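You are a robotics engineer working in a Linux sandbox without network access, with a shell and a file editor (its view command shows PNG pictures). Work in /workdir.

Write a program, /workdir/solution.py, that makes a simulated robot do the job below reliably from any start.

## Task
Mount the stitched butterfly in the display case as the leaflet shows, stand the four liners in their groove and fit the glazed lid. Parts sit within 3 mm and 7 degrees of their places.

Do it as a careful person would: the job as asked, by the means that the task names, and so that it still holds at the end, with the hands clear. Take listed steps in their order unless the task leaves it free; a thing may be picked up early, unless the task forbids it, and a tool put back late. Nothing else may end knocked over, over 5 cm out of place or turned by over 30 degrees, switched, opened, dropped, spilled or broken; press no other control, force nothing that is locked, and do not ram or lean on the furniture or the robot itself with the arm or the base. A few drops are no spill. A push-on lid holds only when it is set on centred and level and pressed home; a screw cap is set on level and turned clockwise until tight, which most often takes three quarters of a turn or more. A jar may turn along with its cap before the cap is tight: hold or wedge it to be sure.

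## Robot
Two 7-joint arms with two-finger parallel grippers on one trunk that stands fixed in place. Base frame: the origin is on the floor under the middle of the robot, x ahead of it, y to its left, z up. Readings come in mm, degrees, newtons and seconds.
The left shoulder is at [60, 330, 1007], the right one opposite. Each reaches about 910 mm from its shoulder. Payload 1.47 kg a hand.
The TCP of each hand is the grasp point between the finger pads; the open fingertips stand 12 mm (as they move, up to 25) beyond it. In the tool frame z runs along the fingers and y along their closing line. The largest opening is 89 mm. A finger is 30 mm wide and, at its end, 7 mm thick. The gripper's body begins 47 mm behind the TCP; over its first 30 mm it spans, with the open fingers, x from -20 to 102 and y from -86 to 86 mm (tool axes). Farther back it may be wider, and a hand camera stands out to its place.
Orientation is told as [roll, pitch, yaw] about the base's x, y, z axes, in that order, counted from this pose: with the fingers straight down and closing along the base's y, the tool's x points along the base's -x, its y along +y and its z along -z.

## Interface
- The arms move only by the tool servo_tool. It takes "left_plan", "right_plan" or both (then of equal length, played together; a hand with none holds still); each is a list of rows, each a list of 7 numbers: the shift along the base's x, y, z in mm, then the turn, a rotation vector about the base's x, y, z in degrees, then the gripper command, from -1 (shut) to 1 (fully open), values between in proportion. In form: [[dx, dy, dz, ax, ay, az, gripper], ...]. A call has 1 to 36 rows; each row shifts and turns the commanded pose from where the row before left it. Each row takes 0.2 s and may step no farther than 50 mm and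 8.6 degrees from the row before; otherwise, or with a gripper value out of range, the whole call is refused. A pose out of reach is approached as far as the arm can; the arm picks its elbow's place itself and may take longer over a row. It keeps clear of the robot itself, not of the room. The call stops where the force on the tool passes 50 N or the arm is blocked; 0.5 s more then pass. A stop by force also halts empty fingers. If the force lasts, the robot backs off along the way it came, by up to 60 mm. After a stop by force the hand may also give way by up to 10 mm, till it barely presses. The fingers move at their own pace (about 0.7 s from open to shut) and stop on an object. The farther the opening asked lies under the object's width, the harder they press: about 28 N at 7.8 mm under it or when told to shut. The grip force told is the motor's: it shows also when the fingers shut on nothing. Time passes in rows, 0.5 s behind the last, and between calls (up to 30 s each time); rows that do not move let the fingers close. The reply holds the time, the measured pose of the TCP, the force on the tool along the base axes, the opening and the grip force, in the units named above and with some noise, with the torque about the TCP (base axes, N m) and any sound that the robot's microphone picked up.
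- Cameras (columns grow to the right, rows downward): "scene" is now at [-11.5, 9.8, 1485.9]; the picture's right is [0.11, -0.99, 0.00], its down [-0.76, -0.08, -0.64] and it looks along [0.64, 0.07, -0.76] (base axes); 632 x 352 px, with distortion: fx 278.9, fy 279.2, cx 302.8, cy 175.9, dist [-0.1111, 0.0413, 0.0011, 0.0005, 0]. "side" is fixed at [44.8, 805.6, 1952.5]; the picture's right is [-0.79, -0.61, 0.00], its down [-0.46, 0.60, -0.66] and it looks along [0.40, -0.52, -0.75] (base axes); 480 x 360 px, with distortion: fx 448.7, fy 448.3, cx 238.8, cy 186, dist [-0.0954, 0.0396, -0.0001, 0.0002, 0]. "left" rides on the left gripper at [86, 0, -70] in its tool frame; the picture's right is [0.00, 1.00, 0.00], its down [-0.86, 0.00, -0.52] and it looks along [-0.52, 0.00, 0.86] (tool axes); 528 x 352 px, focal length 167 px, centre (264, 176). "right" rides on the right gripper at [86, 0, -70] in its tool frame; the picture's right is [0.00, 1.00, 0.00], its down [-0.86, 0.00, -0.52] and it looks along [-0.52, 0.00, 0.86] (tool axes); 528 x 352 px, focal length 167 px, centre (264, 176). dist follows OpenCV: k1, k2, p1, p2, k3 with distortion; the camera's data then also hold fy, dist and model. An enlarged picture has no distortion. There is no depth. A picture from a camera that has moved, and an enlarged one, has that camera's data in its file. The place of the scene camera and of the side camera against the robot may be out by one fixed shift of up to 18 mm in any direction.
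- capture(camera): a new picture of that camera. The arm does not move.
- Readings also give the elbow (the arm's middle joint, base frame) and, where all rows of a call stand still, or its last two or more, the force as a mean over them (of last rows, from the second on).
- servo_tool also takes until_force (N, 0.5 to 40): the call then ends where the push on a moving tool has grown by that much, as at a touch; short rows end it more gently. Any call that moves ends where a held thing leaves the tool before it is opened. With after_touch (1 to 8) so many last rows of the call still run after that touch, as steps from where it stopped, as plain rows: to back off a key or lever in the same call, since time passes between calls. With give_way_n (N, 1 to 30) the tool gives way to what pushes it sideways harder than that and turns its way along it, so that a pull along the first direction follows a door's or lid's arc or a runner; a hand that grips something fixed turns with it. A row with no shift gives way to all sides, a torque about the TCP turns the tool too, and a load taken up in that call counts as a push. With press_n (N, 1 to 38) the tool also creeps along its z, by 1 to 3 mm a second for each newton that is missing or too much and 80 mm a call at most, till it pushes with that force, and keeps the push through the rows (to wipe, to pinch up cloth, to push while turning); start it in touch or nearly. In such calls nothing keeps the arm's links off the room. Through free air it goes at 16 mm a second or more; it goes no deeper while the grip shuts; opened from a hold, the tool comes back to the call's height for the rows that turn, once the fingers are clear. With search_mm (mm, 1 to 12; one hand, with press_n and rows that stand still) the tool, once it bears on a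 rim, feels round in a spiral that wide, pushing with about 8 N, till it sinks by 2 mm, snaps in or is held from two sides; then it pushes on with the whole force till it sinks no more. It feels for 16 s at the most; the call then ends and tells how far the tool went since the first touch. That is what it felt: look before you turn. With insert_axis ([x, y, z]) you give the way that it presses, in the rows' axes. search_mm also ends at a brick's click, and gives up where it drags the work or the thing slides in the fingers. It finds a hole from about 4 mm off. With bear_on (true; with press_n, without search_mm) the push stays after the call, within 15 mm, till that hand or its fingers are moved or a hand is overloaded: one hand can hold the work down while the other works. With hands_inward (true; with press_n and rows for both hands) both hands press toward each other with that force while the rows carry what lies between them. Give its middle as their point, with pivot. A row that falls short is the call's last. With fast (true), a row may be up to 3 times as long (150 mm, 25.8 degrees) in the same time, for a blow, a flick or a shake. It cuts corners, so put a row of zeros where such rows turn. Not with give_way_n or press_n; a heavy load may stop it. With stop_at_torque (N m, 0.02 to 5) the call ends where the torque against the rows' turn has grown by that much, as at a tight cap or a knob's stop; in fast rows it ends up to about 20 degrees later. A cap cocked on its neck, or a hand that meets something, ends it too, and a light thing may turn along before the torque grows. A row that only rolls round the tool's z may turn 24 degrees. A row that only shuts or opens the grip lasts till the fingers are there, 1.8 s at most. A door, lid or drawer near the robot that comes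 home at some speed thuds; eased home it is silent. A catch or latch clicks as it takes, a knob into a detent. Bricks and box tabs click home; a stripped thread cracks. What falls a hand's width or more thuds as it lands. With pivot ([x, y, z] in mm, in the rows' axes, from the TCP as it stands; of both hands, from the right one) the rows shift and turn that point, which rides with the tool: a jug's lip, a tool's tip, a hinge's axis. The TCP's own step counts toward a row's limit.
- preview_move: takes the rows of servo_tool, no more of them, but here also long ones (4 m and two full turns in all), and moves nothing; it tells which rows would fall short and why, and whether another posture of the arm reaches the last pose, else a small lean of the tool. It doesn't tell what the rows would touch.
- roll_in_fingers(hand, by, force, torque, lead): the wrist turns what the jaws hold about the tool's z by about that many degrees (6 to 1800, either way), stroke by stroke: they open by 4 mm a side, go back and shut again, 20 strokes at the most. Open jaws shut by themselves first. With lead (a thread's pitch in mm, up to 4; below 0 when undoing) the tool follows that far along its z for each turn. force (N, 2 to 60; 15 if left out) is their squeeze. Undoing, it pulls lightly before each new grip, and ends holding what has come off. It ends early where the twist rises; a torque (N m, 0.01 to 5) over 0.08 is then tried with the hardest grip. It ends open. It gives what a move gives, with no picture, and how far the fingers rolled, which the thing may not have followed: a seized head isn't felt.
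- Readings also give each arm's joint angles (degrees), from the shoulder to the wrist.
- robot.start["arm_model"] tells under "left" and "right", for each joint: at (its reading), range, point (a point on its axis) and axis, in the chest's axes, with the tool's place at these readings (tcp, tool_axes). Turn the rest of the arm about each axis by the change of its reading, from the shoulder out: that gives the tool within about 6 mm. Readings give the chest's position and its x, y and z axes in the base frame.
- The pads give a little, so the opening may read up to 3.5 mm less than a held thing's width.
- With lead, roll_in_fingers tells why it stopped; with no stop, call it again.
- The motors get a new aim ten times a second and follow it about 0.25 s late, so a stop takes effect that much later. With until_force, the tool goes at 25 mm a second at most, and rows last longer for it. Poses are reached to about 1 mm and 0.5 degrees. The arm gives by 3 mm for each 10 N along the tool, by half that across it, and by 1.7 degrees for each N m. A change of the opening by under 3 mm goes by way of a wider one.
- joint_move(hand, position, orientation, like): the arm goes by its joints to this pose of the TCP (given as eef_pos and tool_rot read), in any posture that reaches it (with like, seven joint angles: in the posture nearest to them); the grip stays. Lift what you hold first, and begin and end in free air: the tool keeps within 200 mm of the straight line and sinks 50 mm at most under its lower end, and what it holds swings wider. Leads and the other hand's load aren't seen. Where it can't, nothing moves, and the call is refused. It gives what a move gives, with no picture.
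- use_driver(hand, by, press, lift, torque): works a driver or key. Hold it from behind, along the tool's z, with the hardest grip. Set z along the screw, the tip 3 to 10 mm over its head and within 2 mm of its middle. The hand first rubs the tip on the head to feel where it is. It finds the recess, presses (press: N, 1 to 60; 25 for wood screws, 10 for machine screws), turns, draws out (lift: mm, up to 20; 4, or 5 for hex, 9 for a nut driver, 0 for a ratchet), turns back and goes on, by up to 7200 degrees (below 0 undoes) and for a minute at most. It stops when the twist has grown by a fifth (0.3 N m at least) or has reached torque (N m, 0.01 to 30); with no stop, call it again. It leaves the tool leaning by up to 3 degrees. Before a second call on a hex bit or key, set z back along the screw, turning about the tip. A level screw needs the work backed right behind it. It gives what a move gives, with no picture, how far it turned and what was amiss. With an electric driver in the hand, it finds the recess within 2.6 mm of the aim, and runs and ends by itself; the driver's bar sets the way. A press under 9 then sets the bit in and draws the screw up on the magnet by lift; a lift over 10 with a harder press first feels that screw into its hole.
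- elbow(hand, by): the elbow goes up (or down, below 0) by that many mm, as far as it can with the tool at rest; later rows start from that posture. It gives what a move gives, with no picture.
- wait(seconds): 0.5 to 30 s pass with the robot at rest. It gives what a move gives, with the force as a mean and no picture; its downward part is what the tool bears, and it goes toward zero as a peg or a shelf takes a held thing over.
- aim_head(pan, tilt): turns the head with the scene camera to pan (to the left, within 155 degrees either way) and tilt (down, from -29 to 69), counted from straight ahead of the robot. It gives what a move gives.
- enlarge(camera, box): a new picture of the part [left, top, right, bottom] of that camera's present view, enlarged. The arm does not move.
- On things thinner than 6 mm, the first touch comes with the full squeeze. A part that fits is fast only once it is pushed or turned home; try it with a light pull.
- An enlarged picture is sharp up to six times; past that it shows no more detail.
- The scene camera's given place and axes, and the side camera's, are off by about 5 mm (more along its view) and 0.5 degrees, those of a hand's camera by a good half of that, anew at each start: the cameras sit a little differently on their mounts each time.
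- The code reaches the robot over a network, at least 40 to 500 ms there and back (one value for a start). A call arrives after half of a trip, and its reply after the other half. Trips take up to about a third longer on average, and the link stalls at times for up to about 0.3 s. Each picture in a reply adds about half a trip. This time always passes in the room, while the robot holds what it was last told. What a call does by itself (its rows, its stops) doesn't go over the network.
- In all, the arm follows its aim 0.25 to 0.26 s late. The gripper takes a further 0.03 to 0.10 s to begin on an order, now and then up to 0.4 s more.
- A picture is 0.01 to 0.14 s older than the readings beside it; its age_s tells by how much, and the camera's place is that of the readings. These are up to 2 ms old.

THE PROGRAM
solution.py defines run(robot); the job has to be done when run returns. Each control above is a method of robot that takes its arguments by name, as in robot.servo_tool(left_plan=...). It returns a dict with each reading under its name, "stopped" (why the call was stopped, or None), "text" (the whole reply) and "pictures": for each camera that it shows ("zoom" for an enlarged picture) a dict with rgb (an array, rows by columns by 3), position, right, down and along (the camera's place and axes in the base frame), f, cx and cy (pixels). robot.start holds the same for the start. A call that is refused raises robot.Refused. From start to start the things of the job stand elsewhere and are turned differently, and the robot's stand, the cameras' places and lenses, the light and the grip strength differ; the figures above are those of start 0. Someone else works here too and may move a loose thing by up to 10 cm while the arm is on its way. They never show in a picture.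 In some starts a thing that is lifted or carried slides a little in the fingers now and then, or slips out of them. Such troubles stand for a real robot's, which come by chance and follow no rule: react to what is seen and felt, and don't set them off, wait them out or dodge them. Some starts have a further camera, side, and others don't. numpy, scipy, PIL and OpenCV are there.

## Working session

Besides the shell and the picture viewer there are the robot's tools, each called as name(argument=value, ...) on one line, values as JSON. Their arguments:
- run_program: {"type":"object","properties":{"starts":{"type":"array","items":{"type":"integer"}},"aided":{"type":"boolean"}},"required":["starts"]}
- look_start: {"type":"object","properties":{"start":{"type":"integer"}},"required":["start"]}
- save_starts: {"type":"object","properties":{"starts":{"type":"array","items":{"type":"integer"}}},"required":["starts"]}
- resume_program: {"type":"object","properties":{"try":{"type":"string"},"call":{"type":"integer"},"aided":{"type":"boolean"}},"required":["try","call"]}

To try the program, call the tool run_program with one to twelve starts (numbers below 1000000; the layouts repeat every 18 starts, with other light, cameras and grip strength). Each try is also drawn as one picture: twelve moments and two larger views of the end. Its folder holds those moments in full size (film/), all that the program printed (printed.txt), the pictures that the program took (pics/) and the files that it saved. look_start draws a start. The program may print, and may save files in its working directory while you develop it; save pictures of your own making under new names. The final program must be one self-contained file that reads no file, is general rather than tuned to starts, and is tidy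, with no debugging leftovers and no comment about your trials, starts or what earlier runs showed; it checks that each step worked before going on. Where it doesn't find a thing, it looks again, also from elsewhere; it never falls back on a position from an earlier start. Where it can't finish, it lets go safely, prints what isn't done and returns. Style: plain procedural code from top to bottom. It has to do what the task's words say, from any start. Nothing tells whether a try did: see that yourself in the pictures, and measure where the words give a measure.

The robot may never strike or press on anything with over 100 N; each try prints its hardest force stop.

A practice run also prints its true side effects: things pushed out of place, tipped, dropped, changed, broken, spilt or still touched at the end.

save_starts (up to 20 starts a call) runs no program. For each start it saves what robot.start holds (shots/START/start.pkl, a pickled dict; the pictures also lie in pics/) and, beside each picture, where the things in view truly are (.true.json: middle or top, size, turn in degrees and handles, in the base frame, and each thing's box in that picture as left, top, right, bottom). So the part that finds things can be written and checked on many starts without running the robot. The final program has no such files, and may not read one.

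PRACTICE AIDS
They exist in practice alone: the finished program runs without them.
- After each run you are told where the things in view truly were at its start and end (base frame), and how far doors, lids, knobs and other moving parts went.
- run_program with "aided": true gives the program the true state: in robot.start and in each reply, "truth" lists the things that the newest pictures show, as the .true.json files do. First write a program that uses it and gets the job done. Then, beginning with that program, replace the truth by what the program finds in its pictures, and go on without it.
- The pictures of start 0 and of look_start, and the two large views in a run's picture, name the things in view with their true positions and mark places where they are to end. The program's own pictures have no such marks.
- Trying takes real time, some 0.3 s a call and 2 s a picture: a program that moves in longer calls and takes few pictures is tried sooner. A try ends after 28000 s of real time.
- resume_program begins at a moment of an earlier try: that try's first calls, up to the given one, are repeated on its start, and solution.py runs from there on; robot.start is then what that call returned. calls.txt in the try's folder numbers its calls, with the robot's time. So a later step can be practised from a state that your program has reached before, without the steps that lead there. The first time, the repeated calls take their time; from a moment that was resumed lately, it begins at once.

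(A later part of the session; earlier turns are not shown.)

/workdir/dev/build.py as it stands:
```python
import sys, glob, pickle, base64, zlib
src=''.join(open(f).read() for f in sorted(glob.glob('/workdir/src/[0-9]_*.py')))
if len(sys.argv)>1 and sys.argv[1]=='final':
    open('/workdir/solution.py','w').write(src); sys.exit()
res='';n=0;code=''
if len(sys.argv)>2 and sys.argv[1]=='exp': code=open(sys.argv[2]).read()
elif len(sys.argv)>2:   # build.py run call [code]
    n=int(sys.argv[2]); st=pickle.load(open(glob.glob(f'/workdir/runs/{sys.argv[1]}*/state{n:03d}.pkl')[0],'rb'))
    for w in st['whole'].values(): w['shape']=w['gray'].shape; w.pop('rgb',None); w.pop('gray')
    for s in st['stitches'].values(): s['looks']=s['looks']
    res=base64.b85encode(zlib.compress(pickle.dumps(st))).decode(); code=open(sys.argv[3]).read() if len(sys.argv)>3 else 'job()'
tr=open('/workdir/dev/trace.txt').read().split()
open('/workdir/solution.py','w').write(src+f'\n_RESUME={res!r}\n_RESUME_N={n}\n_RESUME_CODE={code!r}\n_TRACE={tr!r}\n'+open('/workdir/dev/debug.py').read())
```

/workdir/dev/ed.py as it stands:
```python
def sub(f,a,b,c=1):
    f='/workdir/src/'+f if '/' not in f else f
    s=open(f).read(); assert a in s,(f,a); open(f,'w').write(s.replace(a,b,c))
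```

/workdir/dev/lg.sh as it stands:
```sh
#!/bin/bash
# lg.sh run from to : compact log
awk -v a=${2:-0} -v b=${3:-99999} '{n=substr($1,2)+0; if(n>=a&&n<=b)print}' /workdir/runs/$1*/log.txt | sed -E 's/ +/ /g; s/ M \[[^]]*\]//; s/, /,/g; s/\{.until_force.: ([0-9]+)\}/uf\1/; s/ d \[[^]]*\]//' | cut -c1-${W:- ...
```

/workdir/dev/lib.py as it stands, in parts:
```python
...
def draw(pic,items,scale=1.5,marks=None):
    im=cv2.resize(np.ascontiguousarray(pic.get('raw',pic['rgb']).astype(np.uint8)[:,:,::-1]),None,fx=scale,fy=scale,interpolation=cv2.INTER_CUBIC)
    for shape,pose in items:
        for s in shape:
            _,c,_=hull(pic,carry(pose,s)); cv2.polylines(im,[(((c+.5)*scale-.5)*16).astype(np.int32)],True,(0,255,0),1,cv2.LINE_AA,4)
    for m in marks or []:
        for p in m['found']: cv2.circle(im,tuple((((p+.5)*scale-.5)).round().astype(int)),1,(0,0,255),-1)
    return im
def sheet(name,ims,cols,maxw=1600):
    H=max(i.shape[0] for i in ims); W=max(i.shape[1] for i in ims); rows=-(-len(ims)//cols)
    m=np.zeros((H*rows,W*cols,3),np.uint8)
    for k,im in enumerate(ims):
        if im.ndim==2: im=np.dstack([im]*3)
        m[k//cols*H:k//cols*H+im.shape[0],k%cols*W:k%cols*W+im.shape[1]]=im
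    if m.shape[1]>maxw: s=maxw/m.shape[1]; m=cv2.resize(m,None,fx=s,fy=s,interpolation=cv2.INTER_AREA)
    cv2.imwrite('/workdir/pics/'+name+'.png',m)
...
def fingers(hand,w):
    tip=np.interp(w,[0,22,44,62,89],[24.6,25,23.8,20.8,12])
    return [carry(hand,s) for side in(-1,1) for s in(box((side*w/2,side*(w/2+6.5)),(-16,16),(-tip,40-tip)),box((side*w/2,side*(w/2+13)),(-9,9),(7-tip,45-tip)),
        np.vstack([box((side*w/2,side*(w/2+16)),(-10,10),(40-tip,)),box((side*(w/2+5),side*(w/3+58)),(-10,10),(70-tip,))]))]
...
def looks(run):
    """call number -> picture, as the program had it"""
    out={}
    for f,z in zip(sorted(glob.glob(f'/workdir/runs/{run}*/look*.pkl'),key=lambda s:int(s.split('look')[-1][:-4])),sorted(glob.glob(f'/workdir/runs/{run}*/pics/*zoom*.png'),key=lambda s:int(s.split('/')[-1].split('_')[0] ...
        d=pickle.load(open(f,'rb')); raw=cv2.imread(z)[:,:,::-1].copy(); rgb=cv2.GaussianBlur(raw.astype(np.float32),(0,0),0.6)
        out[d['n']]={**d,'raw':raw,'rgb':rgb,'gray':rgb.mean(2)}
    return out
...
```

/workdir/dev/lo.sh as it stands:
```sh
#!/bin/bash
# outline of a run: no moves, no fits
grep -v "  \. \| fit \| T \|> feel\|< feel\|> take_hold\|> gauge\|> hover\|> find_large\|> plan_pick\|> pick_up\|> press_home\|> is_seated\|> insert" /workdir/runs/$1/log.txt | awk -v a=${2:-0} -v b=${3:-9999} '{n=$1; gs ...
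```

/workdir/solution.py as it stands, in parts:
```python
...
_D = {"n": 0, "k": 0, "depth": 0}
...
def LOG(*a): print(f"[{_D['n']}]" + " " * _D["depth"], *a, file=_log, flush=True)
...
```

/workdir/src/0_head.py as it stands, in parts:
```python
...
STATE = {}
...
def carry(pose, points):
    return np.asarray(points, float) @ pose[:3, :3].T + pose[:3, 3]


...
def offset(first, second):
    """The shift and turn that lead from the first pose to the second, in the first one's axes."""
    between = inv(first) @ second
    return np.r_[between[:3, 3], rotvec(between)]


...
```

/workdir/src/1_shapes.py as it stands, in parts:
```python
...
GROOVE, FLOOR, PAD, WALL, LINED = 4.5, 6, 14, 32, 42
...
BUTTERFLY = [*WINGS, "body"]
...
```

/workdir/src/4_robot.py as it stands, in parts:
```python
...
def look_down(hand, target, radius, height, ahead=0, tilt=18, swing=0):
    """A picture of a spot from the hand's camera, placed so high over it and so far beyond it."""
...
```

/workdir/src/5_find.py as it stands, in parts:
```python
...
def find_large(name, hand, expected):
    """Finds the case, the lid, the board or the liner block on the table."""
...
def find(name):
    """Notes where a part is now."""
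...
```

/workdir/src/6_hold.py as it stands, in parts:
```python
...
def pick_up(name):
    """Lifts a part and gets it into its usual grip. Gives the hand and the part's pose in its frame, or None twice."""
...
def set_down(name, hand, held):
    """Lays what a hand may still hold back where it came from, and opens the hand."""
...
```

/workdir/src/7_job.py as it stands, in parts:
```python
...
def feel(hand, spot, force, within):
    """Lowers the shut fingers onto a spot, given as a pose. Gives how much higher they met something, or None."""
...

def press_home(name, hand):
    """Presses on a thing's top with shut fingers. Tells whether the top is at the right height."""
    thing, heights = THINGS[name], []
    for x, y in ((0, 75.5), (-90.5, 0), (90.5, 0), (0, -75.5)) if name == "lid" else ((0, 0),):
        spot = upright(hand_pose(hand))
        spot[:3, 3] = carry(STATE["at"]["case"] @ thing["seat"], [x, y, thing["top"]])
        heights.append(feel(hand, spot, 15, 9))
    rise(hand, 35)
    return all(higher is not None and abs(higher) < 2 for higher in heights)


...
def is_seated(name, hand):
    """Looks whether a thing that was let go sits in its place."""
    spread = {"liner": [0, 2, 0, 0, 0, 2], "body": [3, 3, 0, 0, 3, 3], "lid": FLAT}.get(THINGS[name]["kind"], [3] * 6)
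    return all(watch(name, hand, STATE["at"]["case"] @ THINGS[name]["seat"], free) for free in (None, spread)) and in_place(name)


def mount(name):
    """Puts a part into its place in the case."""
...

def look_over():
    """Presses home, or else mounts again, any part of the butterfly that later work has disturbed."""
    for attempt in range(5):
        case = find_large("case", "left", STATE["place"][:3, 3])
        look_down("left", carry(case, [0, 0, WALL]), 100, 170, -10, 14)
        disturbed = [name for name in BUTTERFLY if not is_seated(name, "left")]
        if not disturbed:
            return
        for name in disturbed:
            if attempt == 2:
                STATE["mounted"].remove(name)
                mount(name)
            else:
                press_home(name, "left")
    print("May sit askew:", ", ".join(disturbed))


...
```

```bash
cd /workdir/dev; cat debug.py; cat trace.txt; cat ls.sh lq.sh; cat lib.py; ls /workdir/runs | tail -20; ls /workdir/runs/024_start205 | grep state | tr '\n' ' '
```

```text
# ======== debug add-on (not part of the final program)
import pickle as _pk, time as _tm, traceback as _tb
np.set_printoptions(precision=2, suppress=True, linewidth=200)
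_D = {"n": 0, "k": 0, "depth": 0}
_log = open("log.txt", "w")
def LOG(*a): print(f"[{_D['n']}]" + " " * _D["depth"], *a, file=_log, flush=True)
def SH(T): return "None" if T is None else f"({T[0,3]:.1f},{T[1,3]:.1f},{T[2,3]:.1f}|{heading(T):.1f},{lean(T):.1f})"
def _fmt(v):
    if isinstance(v, np.ndarray) and v.shape == (4, 4): return SH(v)
    if isinstance(v, (tuple, list)): return "[" + ",".join(_fmt(x) for x in v[:3]) + "]"
    if isinstance(v, dict): return "pic"
    if isinstance(v, np.ndarray) and v.size > 6: return "arr"
    if isinstance(v, (float, np.floating)): return f"{v:.2f}"
    return str(v)[:60]
_order = order
def order(control, **a):
    try: r = _order(control, **a)
    except STATE["robot"].Refused as e: LOG("  REFUSED", control, a.get("hand"), np.round(a.get("position", 0)), np.round(a.get("orientation", 0)), str(e)[:200]); raise
    _D["n"] += 1
    if r.get("time_s", 0) > _D.get("cap", 1e9): raise RuntimeError("time cap")
    if control == "servo_tool":
        h = "left" if "left_plan" in a else "right"; rows = np.array(a[h + "_plan"])
        extra = [l for l in r["text"].split("\n") if any(w in l.lower() for w in ("sound", "click", "thud", "short", "search", "felt", "stop", "slid", "left the"))]
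        LOG("  .", h[0], len(rows), rows[:, :3].sum(0).round(1), f"g{(rows[-1,6]+1)*44.5:.0f}", {k: v for k, v in a.items() if "plan" not in k} or "", SH(hand_pose(h)), "F", r[h + "_wrist_force"], "M", r[h + "_moment"], "w", r[h + "_width"], r[h + "_gripper_force"], "J", [int(j) for j in r[h + "_joint angles"]], *[e.replace("the force on the tool changed by as much as was asked; the commanded pose now lies on the row's line, as far along as the tool got", "TOUCH")[:260] for e in extra])
    elif control not in ("enlarge",): LOG("  .", control, r.get("stopped") or "", STATE["read"].get(a.get("hand", "") + "_joint angles", ""), SH(hand_pose(a["hand"])) if "hand" in a else "", "t", STATE["read"]["time_s"])
    if "truth" in r and control == "enlarge":
        ch = []
        for t in r["truth"]:
            if "centre" in t and "yaw" in t:
                key = (t["name"], tuple(t["centre"]), t["yaw"], t["tilt"])
                if key not in _D.setdefault("seen", set()): _D["seen"].add(key); ch.append(f"{t['name']}{[int(x) for x in t['centre']]}y{t['yaw']:.0f}t{t['tilt']}")
        if ch: LOG("  T", *ch)
    return r
_look = look
def look(camera, points):
    p = _look(camera, points); p["n"] = _D["n"]; p["camera"] = camera
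    _pk.dump({k: v for k, v in p.items() if k not in ("rgb", "gray")}, open(f"look{_D['n']:03d}.pkl", "wb")); return p
def _overlay(tag, shape, pose, pics):
    ims = []
    for p in pics[:2]:
        im = np.ascontiguousarray(p["rgb"].astype(np.uint8)[:, :, ::-1])
        for ss, col in ((p["blockers"], (255, 0, 255)), ([carry(pose, s) for s in shape], (0, 255, 0))):
            for s in ss: cv2.polylines(im, [(np.clip(hull(p, s)[1], -3000, 3000) * 16).astype(np.int32)], True, col, 1, cv2.LINE_AA, 4)
        ims.append(im)
    _D["k"] += 1
    cv2.imwrite(f"ov{_D['n']:03d}_{_D['k']:03d}_{tag}.jpg", np.hstack([np.pad(i, ((0, max(j.shape[0] for j in ims) - i.shape[0]), (0, 0), (0, 0))) for i in ims]), [cv2.IMWRITE_JPEG_QUALITY, 88])
_fit = fit
def fit(outs, pose, pics, spread, reach):
    out = _fit(outs, pose, pics, spread, reach); shape = [s for o in outs for s in o[0]]
    tag = next((n.replace(" ", "") for n, t in THINGS.items() if t["shape"] is outs[0][0]), "")
    if tag:
        LOG("  fit", tag, [p.get("n") for p in pics], SH(out[0]), "d", offset(pose, out[0]), f"share {out[1]:.2f}")
        if reach > 1 and (out[1] > 0.5 or reach < 10): _overlay(tag, shape, out[0], pics)
    return out
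def _trace(name):
    f = globals()[name]
    def g(*a, **k):
        LOG(">", name, *[_fmt(x) for x in a]); _D["depth"] += 1
        if name in _CHECK: _pk.dump({k2: v for k2, v in STATE.items() if k2 not in ("robot", "read", "survey")}, open(f"state{_D['n']:03d}.pkl", "wb"))
        try: r = f(*a, **k)
        finally: _D["depth"] -= 1
        if r is not None or name in ("hover", "gauge", "follow_wing", "surface", "read_wing"): LOG("<", name, _fmt(r), offset(np.eye(4), r) if name in ("hover", "gauge") and r is not None else offset(STATE["at"]["case"] @ THINGS[a[0]]["seat"], STATE["at"][a[0]]) if name == "is_seated" else "")
        if name == "sight_in": LOG(STATE["mount"][a[0]], SH(STATE["at"][a[1]]))
        return r
    globals()[name] = g
_CHECK = ("look_over", "mount", "put_back", "make_room", "pick_up", "find_part", "find_loose_liner", "find_loose_lid")
for _n in _TRACE:
    if _n in globals(): _trace(_n)
def job():
    for group in (BUTTERFLY, LINERS):
        for name in group:
            if name not in STATE["mounted"]: mount(name)
        if group is LINERS or LINERS[0] not in STATE["mounted"]: look_over()
    mount("lid")
    put_back()
_run = run
def run(robot):
    t0 = _tm.time()
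    try:
        if _RESUME:
            import base64, zlib
            STATE.update(_pk.loads(zlib.decompress(base64.b85decode(_RESUME))), robot=robot, read=dict(robot.start))
            for c, w in STATE["whole"].items(): w["gray"] = np.zeros(w.pop("shape"))
            _D["n"] = _RESUME_N
            order("servo_tool", left_plan=[[0] * 6 + [float(np.clip(STATE["width"]["left"] / 44.5 - 1, -1, 1))]])
            exec(_RESUME_CODE, globals())
        elif _RESUME_CODE: begin(robot); exec(_RESUME_CODE, globals())
        else: _run(robot)
    except Exception:
        LOG(_tb.format_exc()); print(_tb.format_exc()[-300:])
    print("calls", _D["n"], "real", int(_tm.time() - t0), "sim", STATE["read"].get("time_s"), "mounted", len(STATE["mounted"]))
make_room find_parts find_large slide take_hold calibrate calibrate_head mount find_part identify_body identify_wing recognise_wing find_loose_liner find_loose_lid plan_pick hand_over pick_up set_down hover gauge insert press_home is_seated put_back push feel measure_table
insert_liner
sweep_clear
look_over
#!/bin/bash
# short outline from the first DROP on
n=${2:-$(grep DROP /workdir/runs/$1/log.txt | head -1 | sed -E 's/^\[([0-9]+)\].*/\1/')}
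W=${W:-150} /workdir/dev/lo.sh $1 $n $3 | grep -v "< \(hover\|gauge\|find_large\|press_home\)\|> \(insert_liner\|find_part\|hand_over\)"
#!/bin/bash
W=${W:-230} /workdir/dev/lg.sh $1 $2 $3 | sed -E 's/ J \[[^]]*\]//; s/stopped in row [0-9]+ \((left|right) hand\): //' | grep -v "fit .*share 0.[0-4]"
import glob, pickle, os, sys
for _f in sorted(glob.glob('/workdir/src/[0-9]_*.py')): exec(compile(open(_f).read(),_f,'exec'))
np.set_printoptions(precision=2,suppress=True,linewidth=160)
STATE['mount']={k:np.zeros(6) for k in('left','right','scene')}
def lp(path,cam='left'):
    d=pickle.load(open('/workdir/runs/'+path+'.pkl','rb')); p=read_picture(d,cam); p['r']=d.get('r'); p['raw']=d['rgb']; return p
def draw(pic,items,scale=1.5,marks=None):
    im=cv2.resize(np.ascontiguousarray(pic.get('raw',pic['rgb']).astype(np.uint8)[:,:,::-1]),None,fx=scale,fy=scale,interpolation=cv2.INTER_CUBIC)
    for shape,pose in items:
        for s in shape:
            _,c,_=hull(pic,carry(pose,s)); cv2.polylines(im,[(((c+.5)*scale-.5)*16).astype(np.int32)],True,(0,255,0),1,cv2.LINE_AA,4)
    for m in marks or []:
        for p in m['found']: cv2.circle(im,tuple((((p+.5)*scale-.5)).round().astype(int)),1,(0,0,255),-1)
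    return im
def sheet(name,ims,cols,maxw=1600):
    H=max(i.shape[0] for i in ims); W=max(i.shape[1] for i in ims); rows=-(-len(ims)//cols)
    m=np.zeros((H*rows,W*cols,3),np.uint8)
    for k,im in enumerate(ims):
        if im.ndim==2: im=np.dstack([im]*3)
        m[k//cols*H:k//cols*H+im.shape[0],k%cols*W:k%cols*W+im.shape[1]]=im
    if m.shape[1]>maxw: s=maxw/m.shape[1]; m=cv2.resize(m,None,fx=s,fy=s,interpolation=cv2.INTER_AREA)
    cv2.imwrite('/workdir/pics/'+name+'.png',m)
def show(T): return f"({T[0,3]:.2f},{T[1,3]:.2f},{T[2,3]:.2f}) yaw {heading(T):.2f} lean {lean(T):.2f}"
def u8(v): return np.nan_to_num(v).clip(0,255).astype(np.uint8)[:,:,::-1].copy()
def handpose(r,h):
    T=shift(*r[h+'_eef_pos']); T[:3,:3]=Rotation.from_euler('xyz',r[h+'_tool_rot'],degrees=True).as_matrix(); return T@turn(z=90)
def gridded(pic,T,half,step,every=5,crop=None):
    v=u8(plan_view(pic,T,plan_grid(half,step))); n=round(half/step); o=v.copy()
    for t in range(-int(half//every)*every,int(half)+1,every):
        k=int(round(n+t/step)); c=(0,0,255) if t==0 else (0,200,0); cv2.line(o,(k,0),(k,2*n),c,1); cv2.line(o,(0,k),(2*n,k),c,1)
    return cv2.addWeighted(v,.6,o,.4,0)
def fit_shape(make,g,gs,views,reaches,tone=-1,verbose=True):
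    """views: list of [pose,pics,spread]"""
    g=np.array(g,float); n=len(g)
    for reach in reaches:
        S=make(g); V=np.vstack(S); D=np.stack([(np.vstack(make(g+e*1e-3))-V)/1e-3 for e in np.eye(n)],-1)
        starts=np.cumsum([0]+[len(s) for s in S])
        def dP(P):
            out=[]
            for q in P:
                best=None
                for s0,s in zip(starts,S):
                    a=s[:,None];b=s[None];d=b-a;t=((q-a)*d).sum(-1)/((d*d).sum(-1)+1e-9);e=norm(a+d*t[...,None]-q,axis=-1)+(t<0)+(t>1)
                    i,j=np.unravel_index(e.argmin(),e.shape)
                    if best is None or e[i,j]<best[0]: best=(e[i,j],D[s0+i]*(1-t[i,j])+D[s0+j]*t[i,j])
                out.append(best[1])
            return np.array(out).reshape(-1,3,n)
        M=[[(m,dP(m['points']),p) for p in ps for m in [edge_marks(S,T,p,reach,tone)]] for T,ps,_ in views]
        def mis(v): return np.concatenate([edge_misfit({**m,'points':m['points']+j@v[:n]},nudged(views[k][0],v[n+6*k:n+6*k+6]),p) for k in range(len(views)) for m,j,p in M[k]])
        v=solve(mis,np.r_[gs,np.concatenate([w[2] for w in views])],reach/6); g=g+v[:n]
        for k,w in enumerate(views): w[0]=nudged(w[0],v[n+6*k:n+6*k+6])
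        if verbose: print(reach,g,np.median(abs(mis(v))).round(3))
    return g
def fingers(hand,w):
    tip=np.interp(w,[0,22,44,62,89],[24.6,25,23.8,20.8,12])
    return [carry(hand,s) for side in(-1,1) for s in(box((side*w/2,side*(w/2+6.5)),(-16,16),(-tip,40-tip)),box((side*w/2,side*(w/2+13)),(-9,9),(7-tip,45-tip)),
        np.vstack([box((side*w/2,side*(w/2+16)),(-10,10),(40-tip,)),box((side*(w/2+5),side*(w/3+58)),(-10,10),(70-tip,))]))]
def block_own(p,h):
    p['blockers']=fingers(handpose(p['r'],h),p['r'][h+'_width']); return p
import json
def lh(path,cam='left'):
    d=json.load(open(path[:-4]+'.json')); d['rgb']=cv2.imread(path)[:,:,::-1].copy(); p=read_picture(d,cam); p['raw']=d['rgb']; return p
def zooms(run): return sorted(glob.glob(f'/workdir/runs/{run}/pics/*zoom*.png'))
def looks(run):
    """call number -> picture, as the program had it"""
    out={}
    for f,z in zip(sorted(glob.glob(f'/workdir/runs/{run}*/look*.pkl'),key=lambda s:int(s.split('look')[-1][:-4])),sorted(glob.glob(f'/workdir/runs/{run}*/pics/*zoom*.png'),key=lambda s:int(s.split('/')[-1].split('_')[0]))):
        d=pickle.load(open(f,'rb')); raw=cv2.imread(z)[:,:,::-1].copy(); rgb=cv2.GaussianBlur(raw.astype(np.float32),(0,0),0.6)
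        out[d['n']]={**d,'raw':raw,'rgb':rgb,'gray':rgb.mean(2)}
    return out
def state(run,n): return pickle.load(open(glob.glob(f'/workdir/runs/{run}*/state{n:03d}.pkl')[0],'rb'))
def recal(L,mount):
    for p in L.values(): p['pose']=nudged(p['given'],mount[p['camera']])
020_start18
020_start22
020_start28
020_start29
021_start108
021_start120
021_start122
021_start124
022_start22
022_start28
022_start29
022_start43
023_start22
023_start28
023_start29
023_start43
024_start201
024_start205
024_start210
024_start213
state002.pkl state069.pkl state075.pkl state081.pkl state087.pkl state093.pkl state099.pkl state115.pkl state126.pkl state177.pkl state197.pkl state217.pkl state234.pkl state244.pkl state298.pkl state314.pkl state320.pkl state333.pkl state339.pkl state351.pkl state359.pkl state402.pkl state408.pkl state416.pkl state426.pkl state434.pkl state443.pkl state451.pkl state461.pkl state515.pkl state519.pkl state535.pkl state541.pkl state568.pkl state570.pkl state597.pkl state599.pkl state615.pkl state621.pkl state627.pkl state633.pkl state641.pkl state649.pkl state690.pkl state694.pkl state723.pkl state725.pkl state741.pkl state761.pkl state766.pkl state787.pkl state792.pkl state812.pkl state817.pkl state838.pkl state843.pkl state863.pkl state868.pkl state888.pkl state893.pkl state914.pkl state919.pkl state939.pkl state944.pkl state965.pkl 
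```

```bash
cd /workdir/dev; ./ls.sh 024_start205 480 760 | cut -c1-170 | head -70
```

```text
[480] < hand_over (-0.0,0.1,-8.1|0.0,180.0) 
[492] < hand_over (0.0,0.2,-48.5|0.0,0.0) 
[494] < pick_up [left,(0.0,0.2,-48.5|0.0,0.0)] 
[507] < insert True 
[515] < is_seated True [-0.96 -0.92 0.01 -0.04 2.03 -0.2 ]
[515] > mount far liner
[524] < take_hold True 
[526] < pick_up [right,(0.0,0.7,-53.1|-90.0,0.0)] 
[529] DROP far liner 0.88
[529] < insert False 
[530] > set_down far liner right (0.0,0.7,-53.1|-90.0,0.0)
[535] > find_loose_liner far liner
[541] < find_loose_liner (646.5,-50.9,765.3|84.9,7.6) 
[541] < plan_pick [right,[[(0.0,0.0,52.7|90.0,0.0),6]]] 
[546] < take_hold True 
[549] < pick_up [right,(0.0,-0.3,-52.9|-90.0,0.0)] 
[560] < insert_liner True 
[560] < insert True 
[568] < is_seated True [0.04 0.15 0. 0. 0. 0.16]
[568] > mount near liner
[575] < take_hold True 
[577] < pick_up [right,(0.0,-0.6,-52.1|-90.0,0.0)] 
[589] < insert_liner True 
[589] < insert True 
[597] < is_seated True [ 0.08 2.41 0. 0. 0. -0.25]
[597] > mount left liner
[604] < take_hold True 
[606] < pick_up [right,(0.0,1.0,-52.6|90.0,0.0)] 
[609] DROP left liner 0.19
[609] < insert False 
[610] > set_down left liner right (0.0,1.0,-52.6|90.0,0.0)
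[615] > find_loose_liner left liner
[621] < find_loose_liner (433.0,-171.6,756.9|105.1,86.0) 
[621] < plan_pick [right,[[(65.0,23.4,18.5|-90.0,90.0),37.00],[(0.0,-0.0,-12.7|0.0,180.0),6],[(0.0,0.0,52.7|-90.0,0.0),6]]] 
[627] < take_hold False 
[627] < pick_up [None,None] 
[627] > find_loose_liner left liner
[633] < find_loose_liner (440.0,-158.0,759.8|105.0,92.0) 
[633] < plan_pick [left,[[(41.0,21.5,18.5|-90.0,90.0),37.00],[(0.0,0.0,52.7|-90.0,0.0),6]]] 
[641] < take_hold False 
[641] < pick_up [None,None] 
[641] > find_loose_liner left liner
[649] < find_loose_liner (438.8,-159.4,759.2|-74.3,90.7) 
[649] < plan_pick [right,[[(-57.0,-20.5,18.5|-90.0,90.0),37.00],[(0.0,0.0,52.7|-90.0,0.0),6]]] 
[653] < take_hold True 
[668] < hand_over (0.0,0.1,-52.2|90.0,0.0) 
[670] < pick_up [left,(0.0,0.1,-52.2|90.0,0.0)] 
[682] < insert_liner True 
[682] < insert True 
[690] < is_seated True [-0.05 0.69 0. 0. 0. 0.51]
[690] > mount right liner
[700] < take_hold True 
[702] < pick_up [right,(0.0,-0.2,-52.4|90.0,0.0)] 
[715] < insert_liner True 
[715] < insert True 
[723] < is_seated True [-0.06 -0.36 0. 0. 0. -0.05]
[723] > mount lid
[730] < take_hold True 
[732] < pick_up [right,(75.5,0.5,-42.4|-90.0,0.0)] 
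[735] DROP lid 0.84
[735] < insert False 
[736] > set_down lid right (75.5,0.5,-42.4|-90.0,0.0)
[741] > find_loose_lid
```

```bash
cd /workdir/dev; cat > r1.py <<'E'
_D["cap"] = 2600
try:
    look_over()
except Unfinished as e: LOG("UNFINISHED", e); print("UNFINISHED", e)
E
python3 build.py 024_start205 515 r1.py; python3 -m py_compile ../solution.py && echo ok; sed -n 513,517p /workdir/runs/024_start205/calls.txt | cut -c1-150
```

```text
ok
513 953.8 s enlarge
514 954.1 s enlarge
515 954.4 s enlarge
516 956.6 s servo_tool
517 959.5 s joint_move
```

resume_program(try="024_start205", call=515, aided=true)

```text
start 205: the program ran to its end; ended at 2601 s after 831 calls; force stops 18, the hardest at 54 N; side effects: none; picture: runs/025_start205/film.png
truly, at the start (base frame, mm): display case middle [631.0, 4.0, 756.0], turned -94.0 degrees; hind wing middle [441.0, 174.0, 755.0], turned -81.0 degrees; fore wing middle [619.0, 234.0, 753.0], turned -148.0 degrees; hind wing middle [421.0, 304.0, 755.0], turned -81.0 degrees; fore wing middle [515.0, 304.0, 759.0], turned -81.0 degrees; butterfly body middle [435.0, 240.0, 763.0], turned -81.0 degrees; long liner middle [512.0, 15.0, 763.0], turned -90.0 degrees; long liner middle [476.0, 15.0, 763.0], turned -90.0 degrees; short liner middle [440.0, 15.0, 763.0], turned -90.0 degrees; short liner middle [404.0, 15.0, 763.0], turned -90.0 degrees; glazed lid middle [507.0, -248.0, 754.0], turned 104.0 degrees; liner block middle [458.0, 15.0, 747.0], turned -90.0 degrees; wing board middle [477.0, 246.0, 747.0], turned -81.0 degrees; butterfly leaflet middle [830.0, 15.0, 873.0], turned -90.0 degrees
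truly, at the end (base frame, mm): display case middle [587.0, -5.0, 756.0], turned -94.0 degrees; hind wing middle [460.0, 176.0, 764.0], turned -75.0 degrees; fore wing middle [607.0, 30.0, 763.0], turned -94.0 degrees; hind wing middle [565.0, -28.0, 755.0], turned -94.0 degrees; fore wing middle [624.0, -6.0, 768.0], turned -51.0 degrees; butterfly body middle [436.0, 241.0, 763.0], turned -81.0 degrees; long liner middle [512.0, -222.0, 763.0], turned -89.0 degrees; long liner middle [476.0, -222.0, 763.0], turned -89.0 degrees; short liner middle [440.0, -225.0, 763.0], turned -90.0 degrees; short liner middle [404.0, -223.0, 763.0], turned -90.0 degrees; glazed lid middle [472.0, -459.0, 754.0], turned 103.0 degrees; wing board middle [480.0, 248.0, 747.0], turned -81.0 degrees; embroidery hoop middle [704.0, 288.0, 744.0], turned -20.0 degrees; lint roller middle [660.0, 510.0, 766.0], turned -85.0 degrees; liner block middle [458.0, -223.0, 747.0], turned -89.0 degrees; sponge middle [750.0, 460.0, 756.0]
  ~~~~~^^^^^^^^^^^^^^^^^^^^^^^^^^^^^^^^^^^^^^^^^^^^^^^^^^^^^^^^^^^^^^^^^^^^^
  File "solution.py", line 1596, in order
    if r.get("time_s", 0) > _D.get("cap", 1e9): raise RuntimeError("time cap")
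                                                ^^^^^^^^^^^^^^^^^^^^^^^^^^^^^^
RuntimeError: time cap

calls 1346 real 2966 sim 2600.8 mounted 4
```

```bash
cd /workdir/dev; ./ls.sh 025_start205 515 1400 | cut -c1-150 | head -150
```

```text
[516] > look_over
[522] < is_seated False [-0.24 0.03 0. 0. 0. 0.04]
[525] < is_seated True [ 0.25 -0.03 0.23 0.87 0.18 0.1 ]
[528] < is_seated True [-0.12 -0.1 0.48 -0.02 -0.26 -2.11]
[530] < is_seated False [ 0. -0.01 0. 0. 0. 0. ]
[532] < is_seated False [ 0. 0.01 0. 0. 0. -0. ]
[547] < is_seated False [-0.03 -0.21 0. 0. 0. 0.01]
[550] < is_seated True [0.19 0.28 0.33 0.23 0.08 0.08]
[553] < is_seated True [-0.01 -0.11 0.68 0. -0.19 -2.16]
[555] < is_seated False [ 0.04 0.01 0. 0. 0. -0. ]
[557] < is_seated False [-0.03 -0.01 0. 0. 0. 0.01]
[572] < is_seated False [0.14 0.12 0. 0. 0. 0. ]
[575] < is_seated False [ 0.01 -0.51 1.09 -6.32 -0.35 0.15]
[578] < is_seated True [-0.16 -0.2 0.62 0.02 -0.19 1.11]
[580] < is_seated False [ 0.01 -0. 0. 0. 0. 0. ]
[582] < is_seated False [-0.01 0. 0. 0. 0. -0. ]
[582] > mount left hind wing
[584] > recognise_wing left hind wing (498.0,87.3,740.0|-45.0,0.0)
[592] < recognise_wing [left hind wing,(499.6,86.8,740.9|-112.1,22.9)] 
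[592] < plan_pick [left,[[(-0.9,5.2,35.8|-8.5,0.0),35]]] 
[596] < take_hold True 
[599] < pick_up [left,(1.7,-5.5,-36.0|8.5,0.0)] 
[667] < insert False 
[668] > set_down left hind wing left (1.7,-5.5,-36.0|8.5,0.0)
[676] > slide case pic [[(-50.0,-75.0,46.8|90.0,0.0),10],[(-50.0,-75.0,46.8|-90.0,0.0),10],[(0.0,-75.0,46.8|90.0,0.0),10]] [(646.5,-4.3,740.0|-94.0,0.
[682] < take_hold True 
[690] > recognise_wing left hind wing (449.8,170.0,740.0|-180.0,0.0)
[700] < recognise_wing [left hind wing,(453.5,173.8,755.0|-81.2,23.0)] 
[700] < plan_pick [left,[[(-0.9,5.2,35.8|-8.5,0.0),35]]] 
[706] < take_hold True 
[709] < pick_up [left,(1.7,-4.6,-36.0|8.5,0.0)] 
[778] < insert False 
[779] > set_down left hind wing left (1.7,-4.6,-36.0|8.5,0.0)
[787] > slide case pic [[(-50.0,-75.0,46.8|90.0,0.0),10],[(-50.0,-75.0,46.8|-90.0,0.0),10],[(0.0,-75.0,46.8|90.0,0.0),10]] [(626.5,-4.3,740.0|-94.0,0.
[793] < take_hold True 
[801] > recognise_wing left hind wing (447.8,178.0,740.0|-180.0,0.0)
[811] < recognise_wing [left hind wing,(445.1,174.1,750.9|-88.1,22.4)] 
[811] < plan_pick [left,[[(9.7,-2.5,29.7|-71.9,22.4),49.27],[(0.0,-0.0,-18.2|0.0,180.0),5],[(-0.9,5.2,35.8|-8.5,0.0),35]]] 
[817] < take_hold True 
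[832] < hand_over (0.0,-0.4,-19.1|0.0,180.0) 
[844] < hand_over (1.7,-5.8,-36.5|8.5,0.0) 
[846] < pick_up [left,(1.7,-5.8,-36.5|8.5,0.0)] 
[914] < insert False 
[915] > set_down left hind wing left (1.7,-5.8,-36.5|8.5,0.0)
[923] > slide case pic [[(-50.0,-75.0,46.8|90.0,0.0),10],[(-50.0,-75.0,46.8|-90.0,0.0),10],[(0.0,-75.0,46.8|90.0,0.0),10]] [(614.7,-4.3,740.0|-94.0,0.
[929] < take_hold True 
[937] > recognise_wing left hind wing (451.8,174.0,740.0|-135.0,0.0)
[946] < recognise_wing [left hind wing,(446.4,176.8,746.6|-78.7,0.1)] 
[946] < plan_pick [left,[[(-0.9,5.2,35.8|-8.5,0.0),35]]] 
[950] < take_hold True 
[953] < pick_up [left,(1.7,-5.6,-35.8|8.5,0.0)] 
[1021] < insert False 
[1022] > set_down left hind wing left (1.7,-5.6,-35.8|8.5,0.0)
[1030] > slide case pic [[(-50.0,-75.0,46.8|90.0,0.0),10],[(-50.0,-75.0,46.8|-90.0,0.0),10],[(0.0,-75.0,46.8|90.0,0.0),10]] [(609.6,-4.3,740.0|-94.0,0
[1036] < take_hold True 
[1044] > recognise_wing left hind wing (447.8,170.0,740.0|-180.0,0.0)
[1054] < recognise_wing [left hind wing,(450.3,171.9,754.9|-80.6,22.9)] 
[1054] < plan_pick [left,[[(-0.9,5.2,35.8|-8.5,0.0),35]]] 
[1060] < take_hold True 
[1063] < pick_up [left,(1.7,-4.9,-34.7|8.5,0.0)] 
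[1132] < insert False 
[1133] > set_down left hind wing left (1.7,-4.9,-34.7|8.5,0.0)
[1141] > slide case pic [[(-50.0,-75.0,46.8|90.0,0.0),10],[(-50.0,-75.0,46.8|-90.0,0.0),10],[(0.0,-75.0,46.8|90.0,0.0),10]] [(627.7,-4.3,740.0|-94.0,0
[1147] < take_hold True 
[1155] > recognise_wing left hind wing (445.8,172.0,740.0|-180.0,0.0)
[1165] < recognise_wing [left hind wing,(442.1,172.8,754.5|-80.9,0.1)] 
[1165] < plan_pick [left,[[(-0.9,5.2,35.8|-8.5,0.0),35]]] 
[1170] < take_hold True 
[1173] < pick_up [left,(1.7,-4.5,-36.1|8.5,0.0)] 
[1175] < insert False 
[1176] > set_down left hind wing left (1.7,-4.5,-36.1|8.5,0.0)
[1183] > recognise_wing left hind wing (447.2,173.3,740.0|-180.0,0.0)
[1193] < recognise_wing [left hind wing,(446.3,176.0,746.5|-88.0,0.1)] 
[1193] < plan_pick [left,[[(-0.9,5.2,35.8|-8.5,0.0),35]]] 
[1199] < take_hold True 
[1202] < pick_up [left,(1.7,-5.2,-36.1|8.5,0.0)] 
[1270] < insert False 
[1271] > set_down left hind wing left (1.7,-5.2,-36.1|8.5,0.0)
[1279] > slide case pic [[(-50.0,-75.0,46.8|90.0,0.0),10],[(-50.0,-75.0,46.8|-90.0,0.0),10],[(0.0,-75.0,46.8|90.0,0.0),10]] [(626.4,-4.3,740.0|-94.0,0
[1286] < take_hold True 
[1294] > recognise_wing left hind wing (447.8,174.0,740.0|-180.0,0.0)
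[1304] < recognise_wing [left hind wing,(446.0,176.4,746.5|-81.5,0.1)] 
[1304] < plan_pick [left,[[(-0.9,5.2,35.8|-8.5,0.0),35]]] 
[1311] < take_hold True 
[1314] < pick_up [left,(1.7,-5.5,-36.1|8.5,0.0)] 
[1316] < insert False 
[1317] > set_down left hind wing left (1.7,-5.5,-36.1|8.5,0.0)
[1324] > recognise_wing left hind wing (568.7,-26.7,740.0|-180.0,0.0)
[1335] > recognise_wing left hind wing (468.7,179.3,740.0|-10.0,0.0)
[1344] < recognise_wing [left hind wing,(457.3,173.0,756.2|-77.3,33.1)] 
[1344] < plan_pick [left,[[(-2.1,-0.4,38.4|-15.0,30.0),35.62],[(0.0,-0.0,-18.2|0.0,180.0),5],[(-0.9,5.2,35.8|-8.5,0.0),35]]] 
[1346] Traceback (most recent call last):
```

```bash
cd /workdir/dev; W=260 ./lq.sh 025_start205 515 535 | head -50; python3 - <<'E'
from lib import *
L=looks('025_start205')
ks=sorted(L)
print(ks[:40])
sheet('c',[draw(L[k],[],1) for k in (ks[0],ks[1],ks[3],ks[5])],2,1100)
E
```

```text
[516] . l 1 [0. 0. 0.] g0 (594.0,-15.0,837.3|-95.1,0.7) F [0.1,0.4,0.6] w 0.0 20.5
[516] > look_over
[516] > find_large case left [587.02 -4.34 740. ]
[517] . l 5 [-80.7 2.1 80.3] g89 (512.3,-11.9,918.0|-90.0,18.1) F [-0.1,-1.0,1.2] w 88.7 0.0
[518] T display case[596,-13,756]y-94t0 hind wing[494,89,749]y-112t23 fore wing[622,22,759]y-96t0 hind wing[574,-37,755]y-94t0 fore wing[579,3,766]y-83t45 butterfly body[435,241,763]y-82t0 long liner[512,-222,763]y-89t0 long liner[476,-222,763]y-89t0 short lin
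[518] fit case [518] (597.3,-13.7,740.0|-93.7,0.0) share 0.96
[518] < find_large (597.3,-13.7,740.0|-93.7,0.0) 
[519] . l 3 [ 8.9 -2. -64. ] g89 (522.5,-14.2,852.9|-90.1,14.1) F [0.4,-0.1,0.5] w 88.7 0.1
[520] > is_seated left hind wing left
[521] fit case [521] (597.2,-13.9,740.0|-93.8,0.0) share 0.98
[522] < is_seated False [-0.24 0.03 0. 0. 0. 0.04]
[522] > is_seated right hind wing left
[523] fit case [523] (597.2,-13.9,740.0|-93.8,0.0) share 0.98
[525] fit case [525] (597.2,-13.9,740.0|-93.8,0.0) share 0.98
[525] < is_seated True [ 0.25 -0.03 0.23 0.87 0.18 0.1 ]
[525] > is_seated left fore wing left
[526] fit case [526] (597.2,-13.9,740.0|-93.8,0.0) share 0.98
[528] fit case [528] (597.2,-13.9,740.0|-93.8,0.0) share 0.98
[528] < is_seated True [-0.12 -0.1 0.48 -0.02 -0.26 -2.11]
[528] > is_seated right fore wing left
[529] fit case [529] (597.2,-13.9,740.0|-93.8,0.0) share 0.98
[530] < is_seated False [ 0. -0.01 0. 0. 0. 0. ]
[530] > is_seated body left
[531] fit case [531] (597.2,-13.9,740.0|-93.8,0.0) share 0.98
[532] < is_seated False [ 0. 0.01 0. 0. 0. -0. ]
[532] > press_home left hind wing left
[532] > feel left (580.0,12.1,765.0|-90.1,0.0) 15 9
[533] . l 3 [ 57.5 26.3 -52.3] g0 (576.4,7.2,805.1|-90.1,1.2) F [-0.1,0.1,-0.4] w 0.1 18.2 stops so far: 1,the hardest at 50 N the force on the tool passed its limit at 50 N (the readings are from after t
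[534] . l 18 [ 3.6 4.9 -32. ] g0 uf15 (579.5,6.3,804.5|-90.2,1.4) F [-0.3,-0.1,1.9] w 0.1 18.5 stops so far: 1,the hardest at 50 N TOUCH
[534] < feel 15.20 
[535] . l 3 [ 0. 0. 35.] g0 (579.2,5.8,839.0|-90.1,1.4) F [0.2,-0.4,-0.4] w 0.1 18.0 stops so far: 1,the hardest at 50 N
[535] < press_home False 
[535] > press_home right fore wing left
[535] > feel left (617.3,-53.5,772.0|-90.1,0.0) 15 9
[518, 520, 521, 522, 523, 524, 525, 526, 527, 528, 529, 530, 531, 532, 543, 545, 546, 547, 548, 549, 550, 551, 552, 553, 554, 555, 556, 557, 568, 570, 571, 572, 573, 574, 575, 576, 577, 578, 579, 580]
```

View /workdir/pics/c.png

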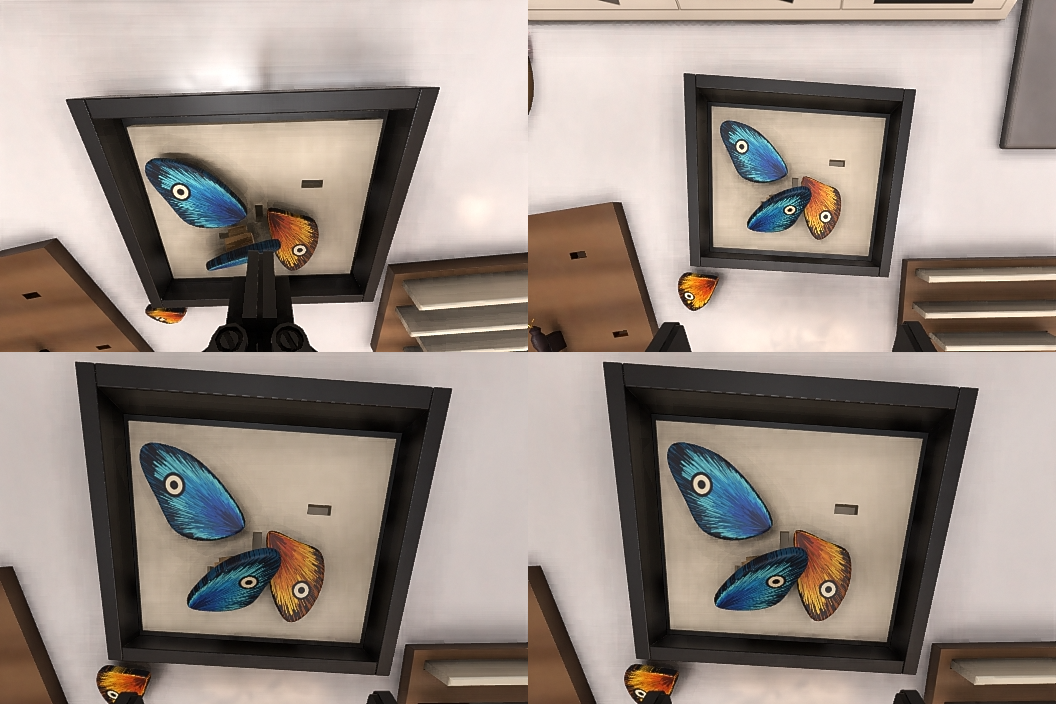

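```bash
cd /workdir/dev; python3 - <<'E'
from ed import sub
sub('7_job.py','''def press_home(name, hand):
    """Presses on a thing's top with shut fingers. Tells whether the top is at the right height."""''','''def press_home(name, hand, within=9):
    """Presses on a thing's top with shut fingers. Tells whether the top is at the right height."""''')
sub('7_job.py','heights.append(feel(hand, spot, 15, 9))','heights.append(feel(hand, spot, 15, within))')
sub('7_job.py','''def look_over():
    """Presses home, or else mounts again, any part of the butterfly that later work has disturbed."""
    for attempt in range(5):
        case = find_large("case", "left", STATE["place"][:3, 3])
        look_down("left", carry(case, [0, 0, WALL]), 100, 170, -10, 14)
        disturbed = [name for name in BUTTERFLY if not is_seated(name, "left")]
        if not disturbed:
            return
        for name in disturbed:
            if attempt == 2:
                STATE["mounted"].remove(name)
                mount(name)
            else:
                press_home(name, "left")
    print("May sit askew:", ", ".join(disturbed))
''','''def take_out(name):
    """Lifts a part out of the case and lays it back where it came from."""
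    STATE["mounted"].remove(name)
    for _ in range(3):
        find(name)
        if norm(offset(STATE["at"]["case"], STATE["at"][name])[:2]) > 100:
            return
        hand, held = pick_up(name)
        if held is not None:
            set_down(name, hand, held)
            return


def disturbed_parts(view):
    case = find_large("case", "left", STATE["place"][:3, 3])
    look_down("left", carry(case, [0, 0, WALL]), 100, *view)
    return {name for name in BUTTERFLY if not is_seated(name, "left")}


def look_over():
    """Presses home any part of the butterfly that later work has disturbed, or else builds up anew from that part on."""
    for attempt in range(4):
        disturbed = disturbed_parts((170, -10, 14))
        disturbed = [name for name in BUTTERFLY if name in disturbed and name in disturbed_parts((150, 20, 5, -30))]
        if not disturbed:
            return
        if attempt == 1:
            again = BUTTERFLY[BUTTERFLY.index(disturbed[0]):]
            for name in reversed(again):
                take_out(name)
            for name in again:
                mount(name)
        elif attempt < 3:
            for name in disturbed:
                press_home(name, "left", 30)
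    print("May sit askew:", ", ".join(disturbed))
''')
E
grep -n "disturbed" ../src/7_job.py
```

```text
266:def disturbed_parts(view):
273:    """Presses home any part of the butterfly that later work has disturbed, or else builds up anew from that part on."""
275:        disturbed = disturbed_parts((170, -10, 14))
276:        disturbed = [name for name in BUTTERFLY if name in disturbed and name in disturbed_parts((150, 20, 5, -30))]
277:        if not disturbed:
280:            again = BUTTERFLY[BUTTERFLY.index(disturbed[0]):]
286:            for name in disturbed:
288:    print("May sit askew:", ", ".join(disturbed))
```

```bash
cd /workdir/dev; python3 - <<'E'
from ed import sub
sub('7_job.py','''def disturbed_parts(view):
    case = find_large("case", "left", STATE["place"][:3, 3])
    look_down("left", carry(case, [0, 0, WALL]), 100, *view)
    return {name for name in BUTTERFLY if not is_seated(name, "left")}
''','''def disturbed_parts():
    """The parts of the butterfly that don't look seated in either of two views."""
    names = BUTTERFLY
    for view in ((170, -10, 14), (150, 20, 5, -30)):
        if names:
            look_down("left", carry(find_large("case", "left", STATE["place"][:3, 3]), [0, 0, WALL]), 100, *view)
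            names = [name for name in names if not is_seated(name, "left")]
    return names
''')
sub('7_job.py','''        disturbed = disturbed_parts((170, -10, 14))
        disturbed = [name for name in BUTTERFLY if name in disturbed and name in disturbed_parts((150, 20, 5, -30))]
''','''        disturbed = disturbed_parts()
''')
E
echo take_out >> trace.txt; python3 build.py; python3 -m py_compile ../solution.py; python3 -m pyflakes ../solution.py 2>&1 | head; python3 -c "
print([(s,s%18) for s in (302,303,304,305,306,307,309,311,313,315,317,319)])"
```

```text
python3.13: No module named pyflakes
[(302, 14), (303, 15), (304, 16), (305, 17), (306, 0), (307, 1), (309, 3), (311, 5), (313, 7), (315, 9), (317, 11), (319, 13)]
```

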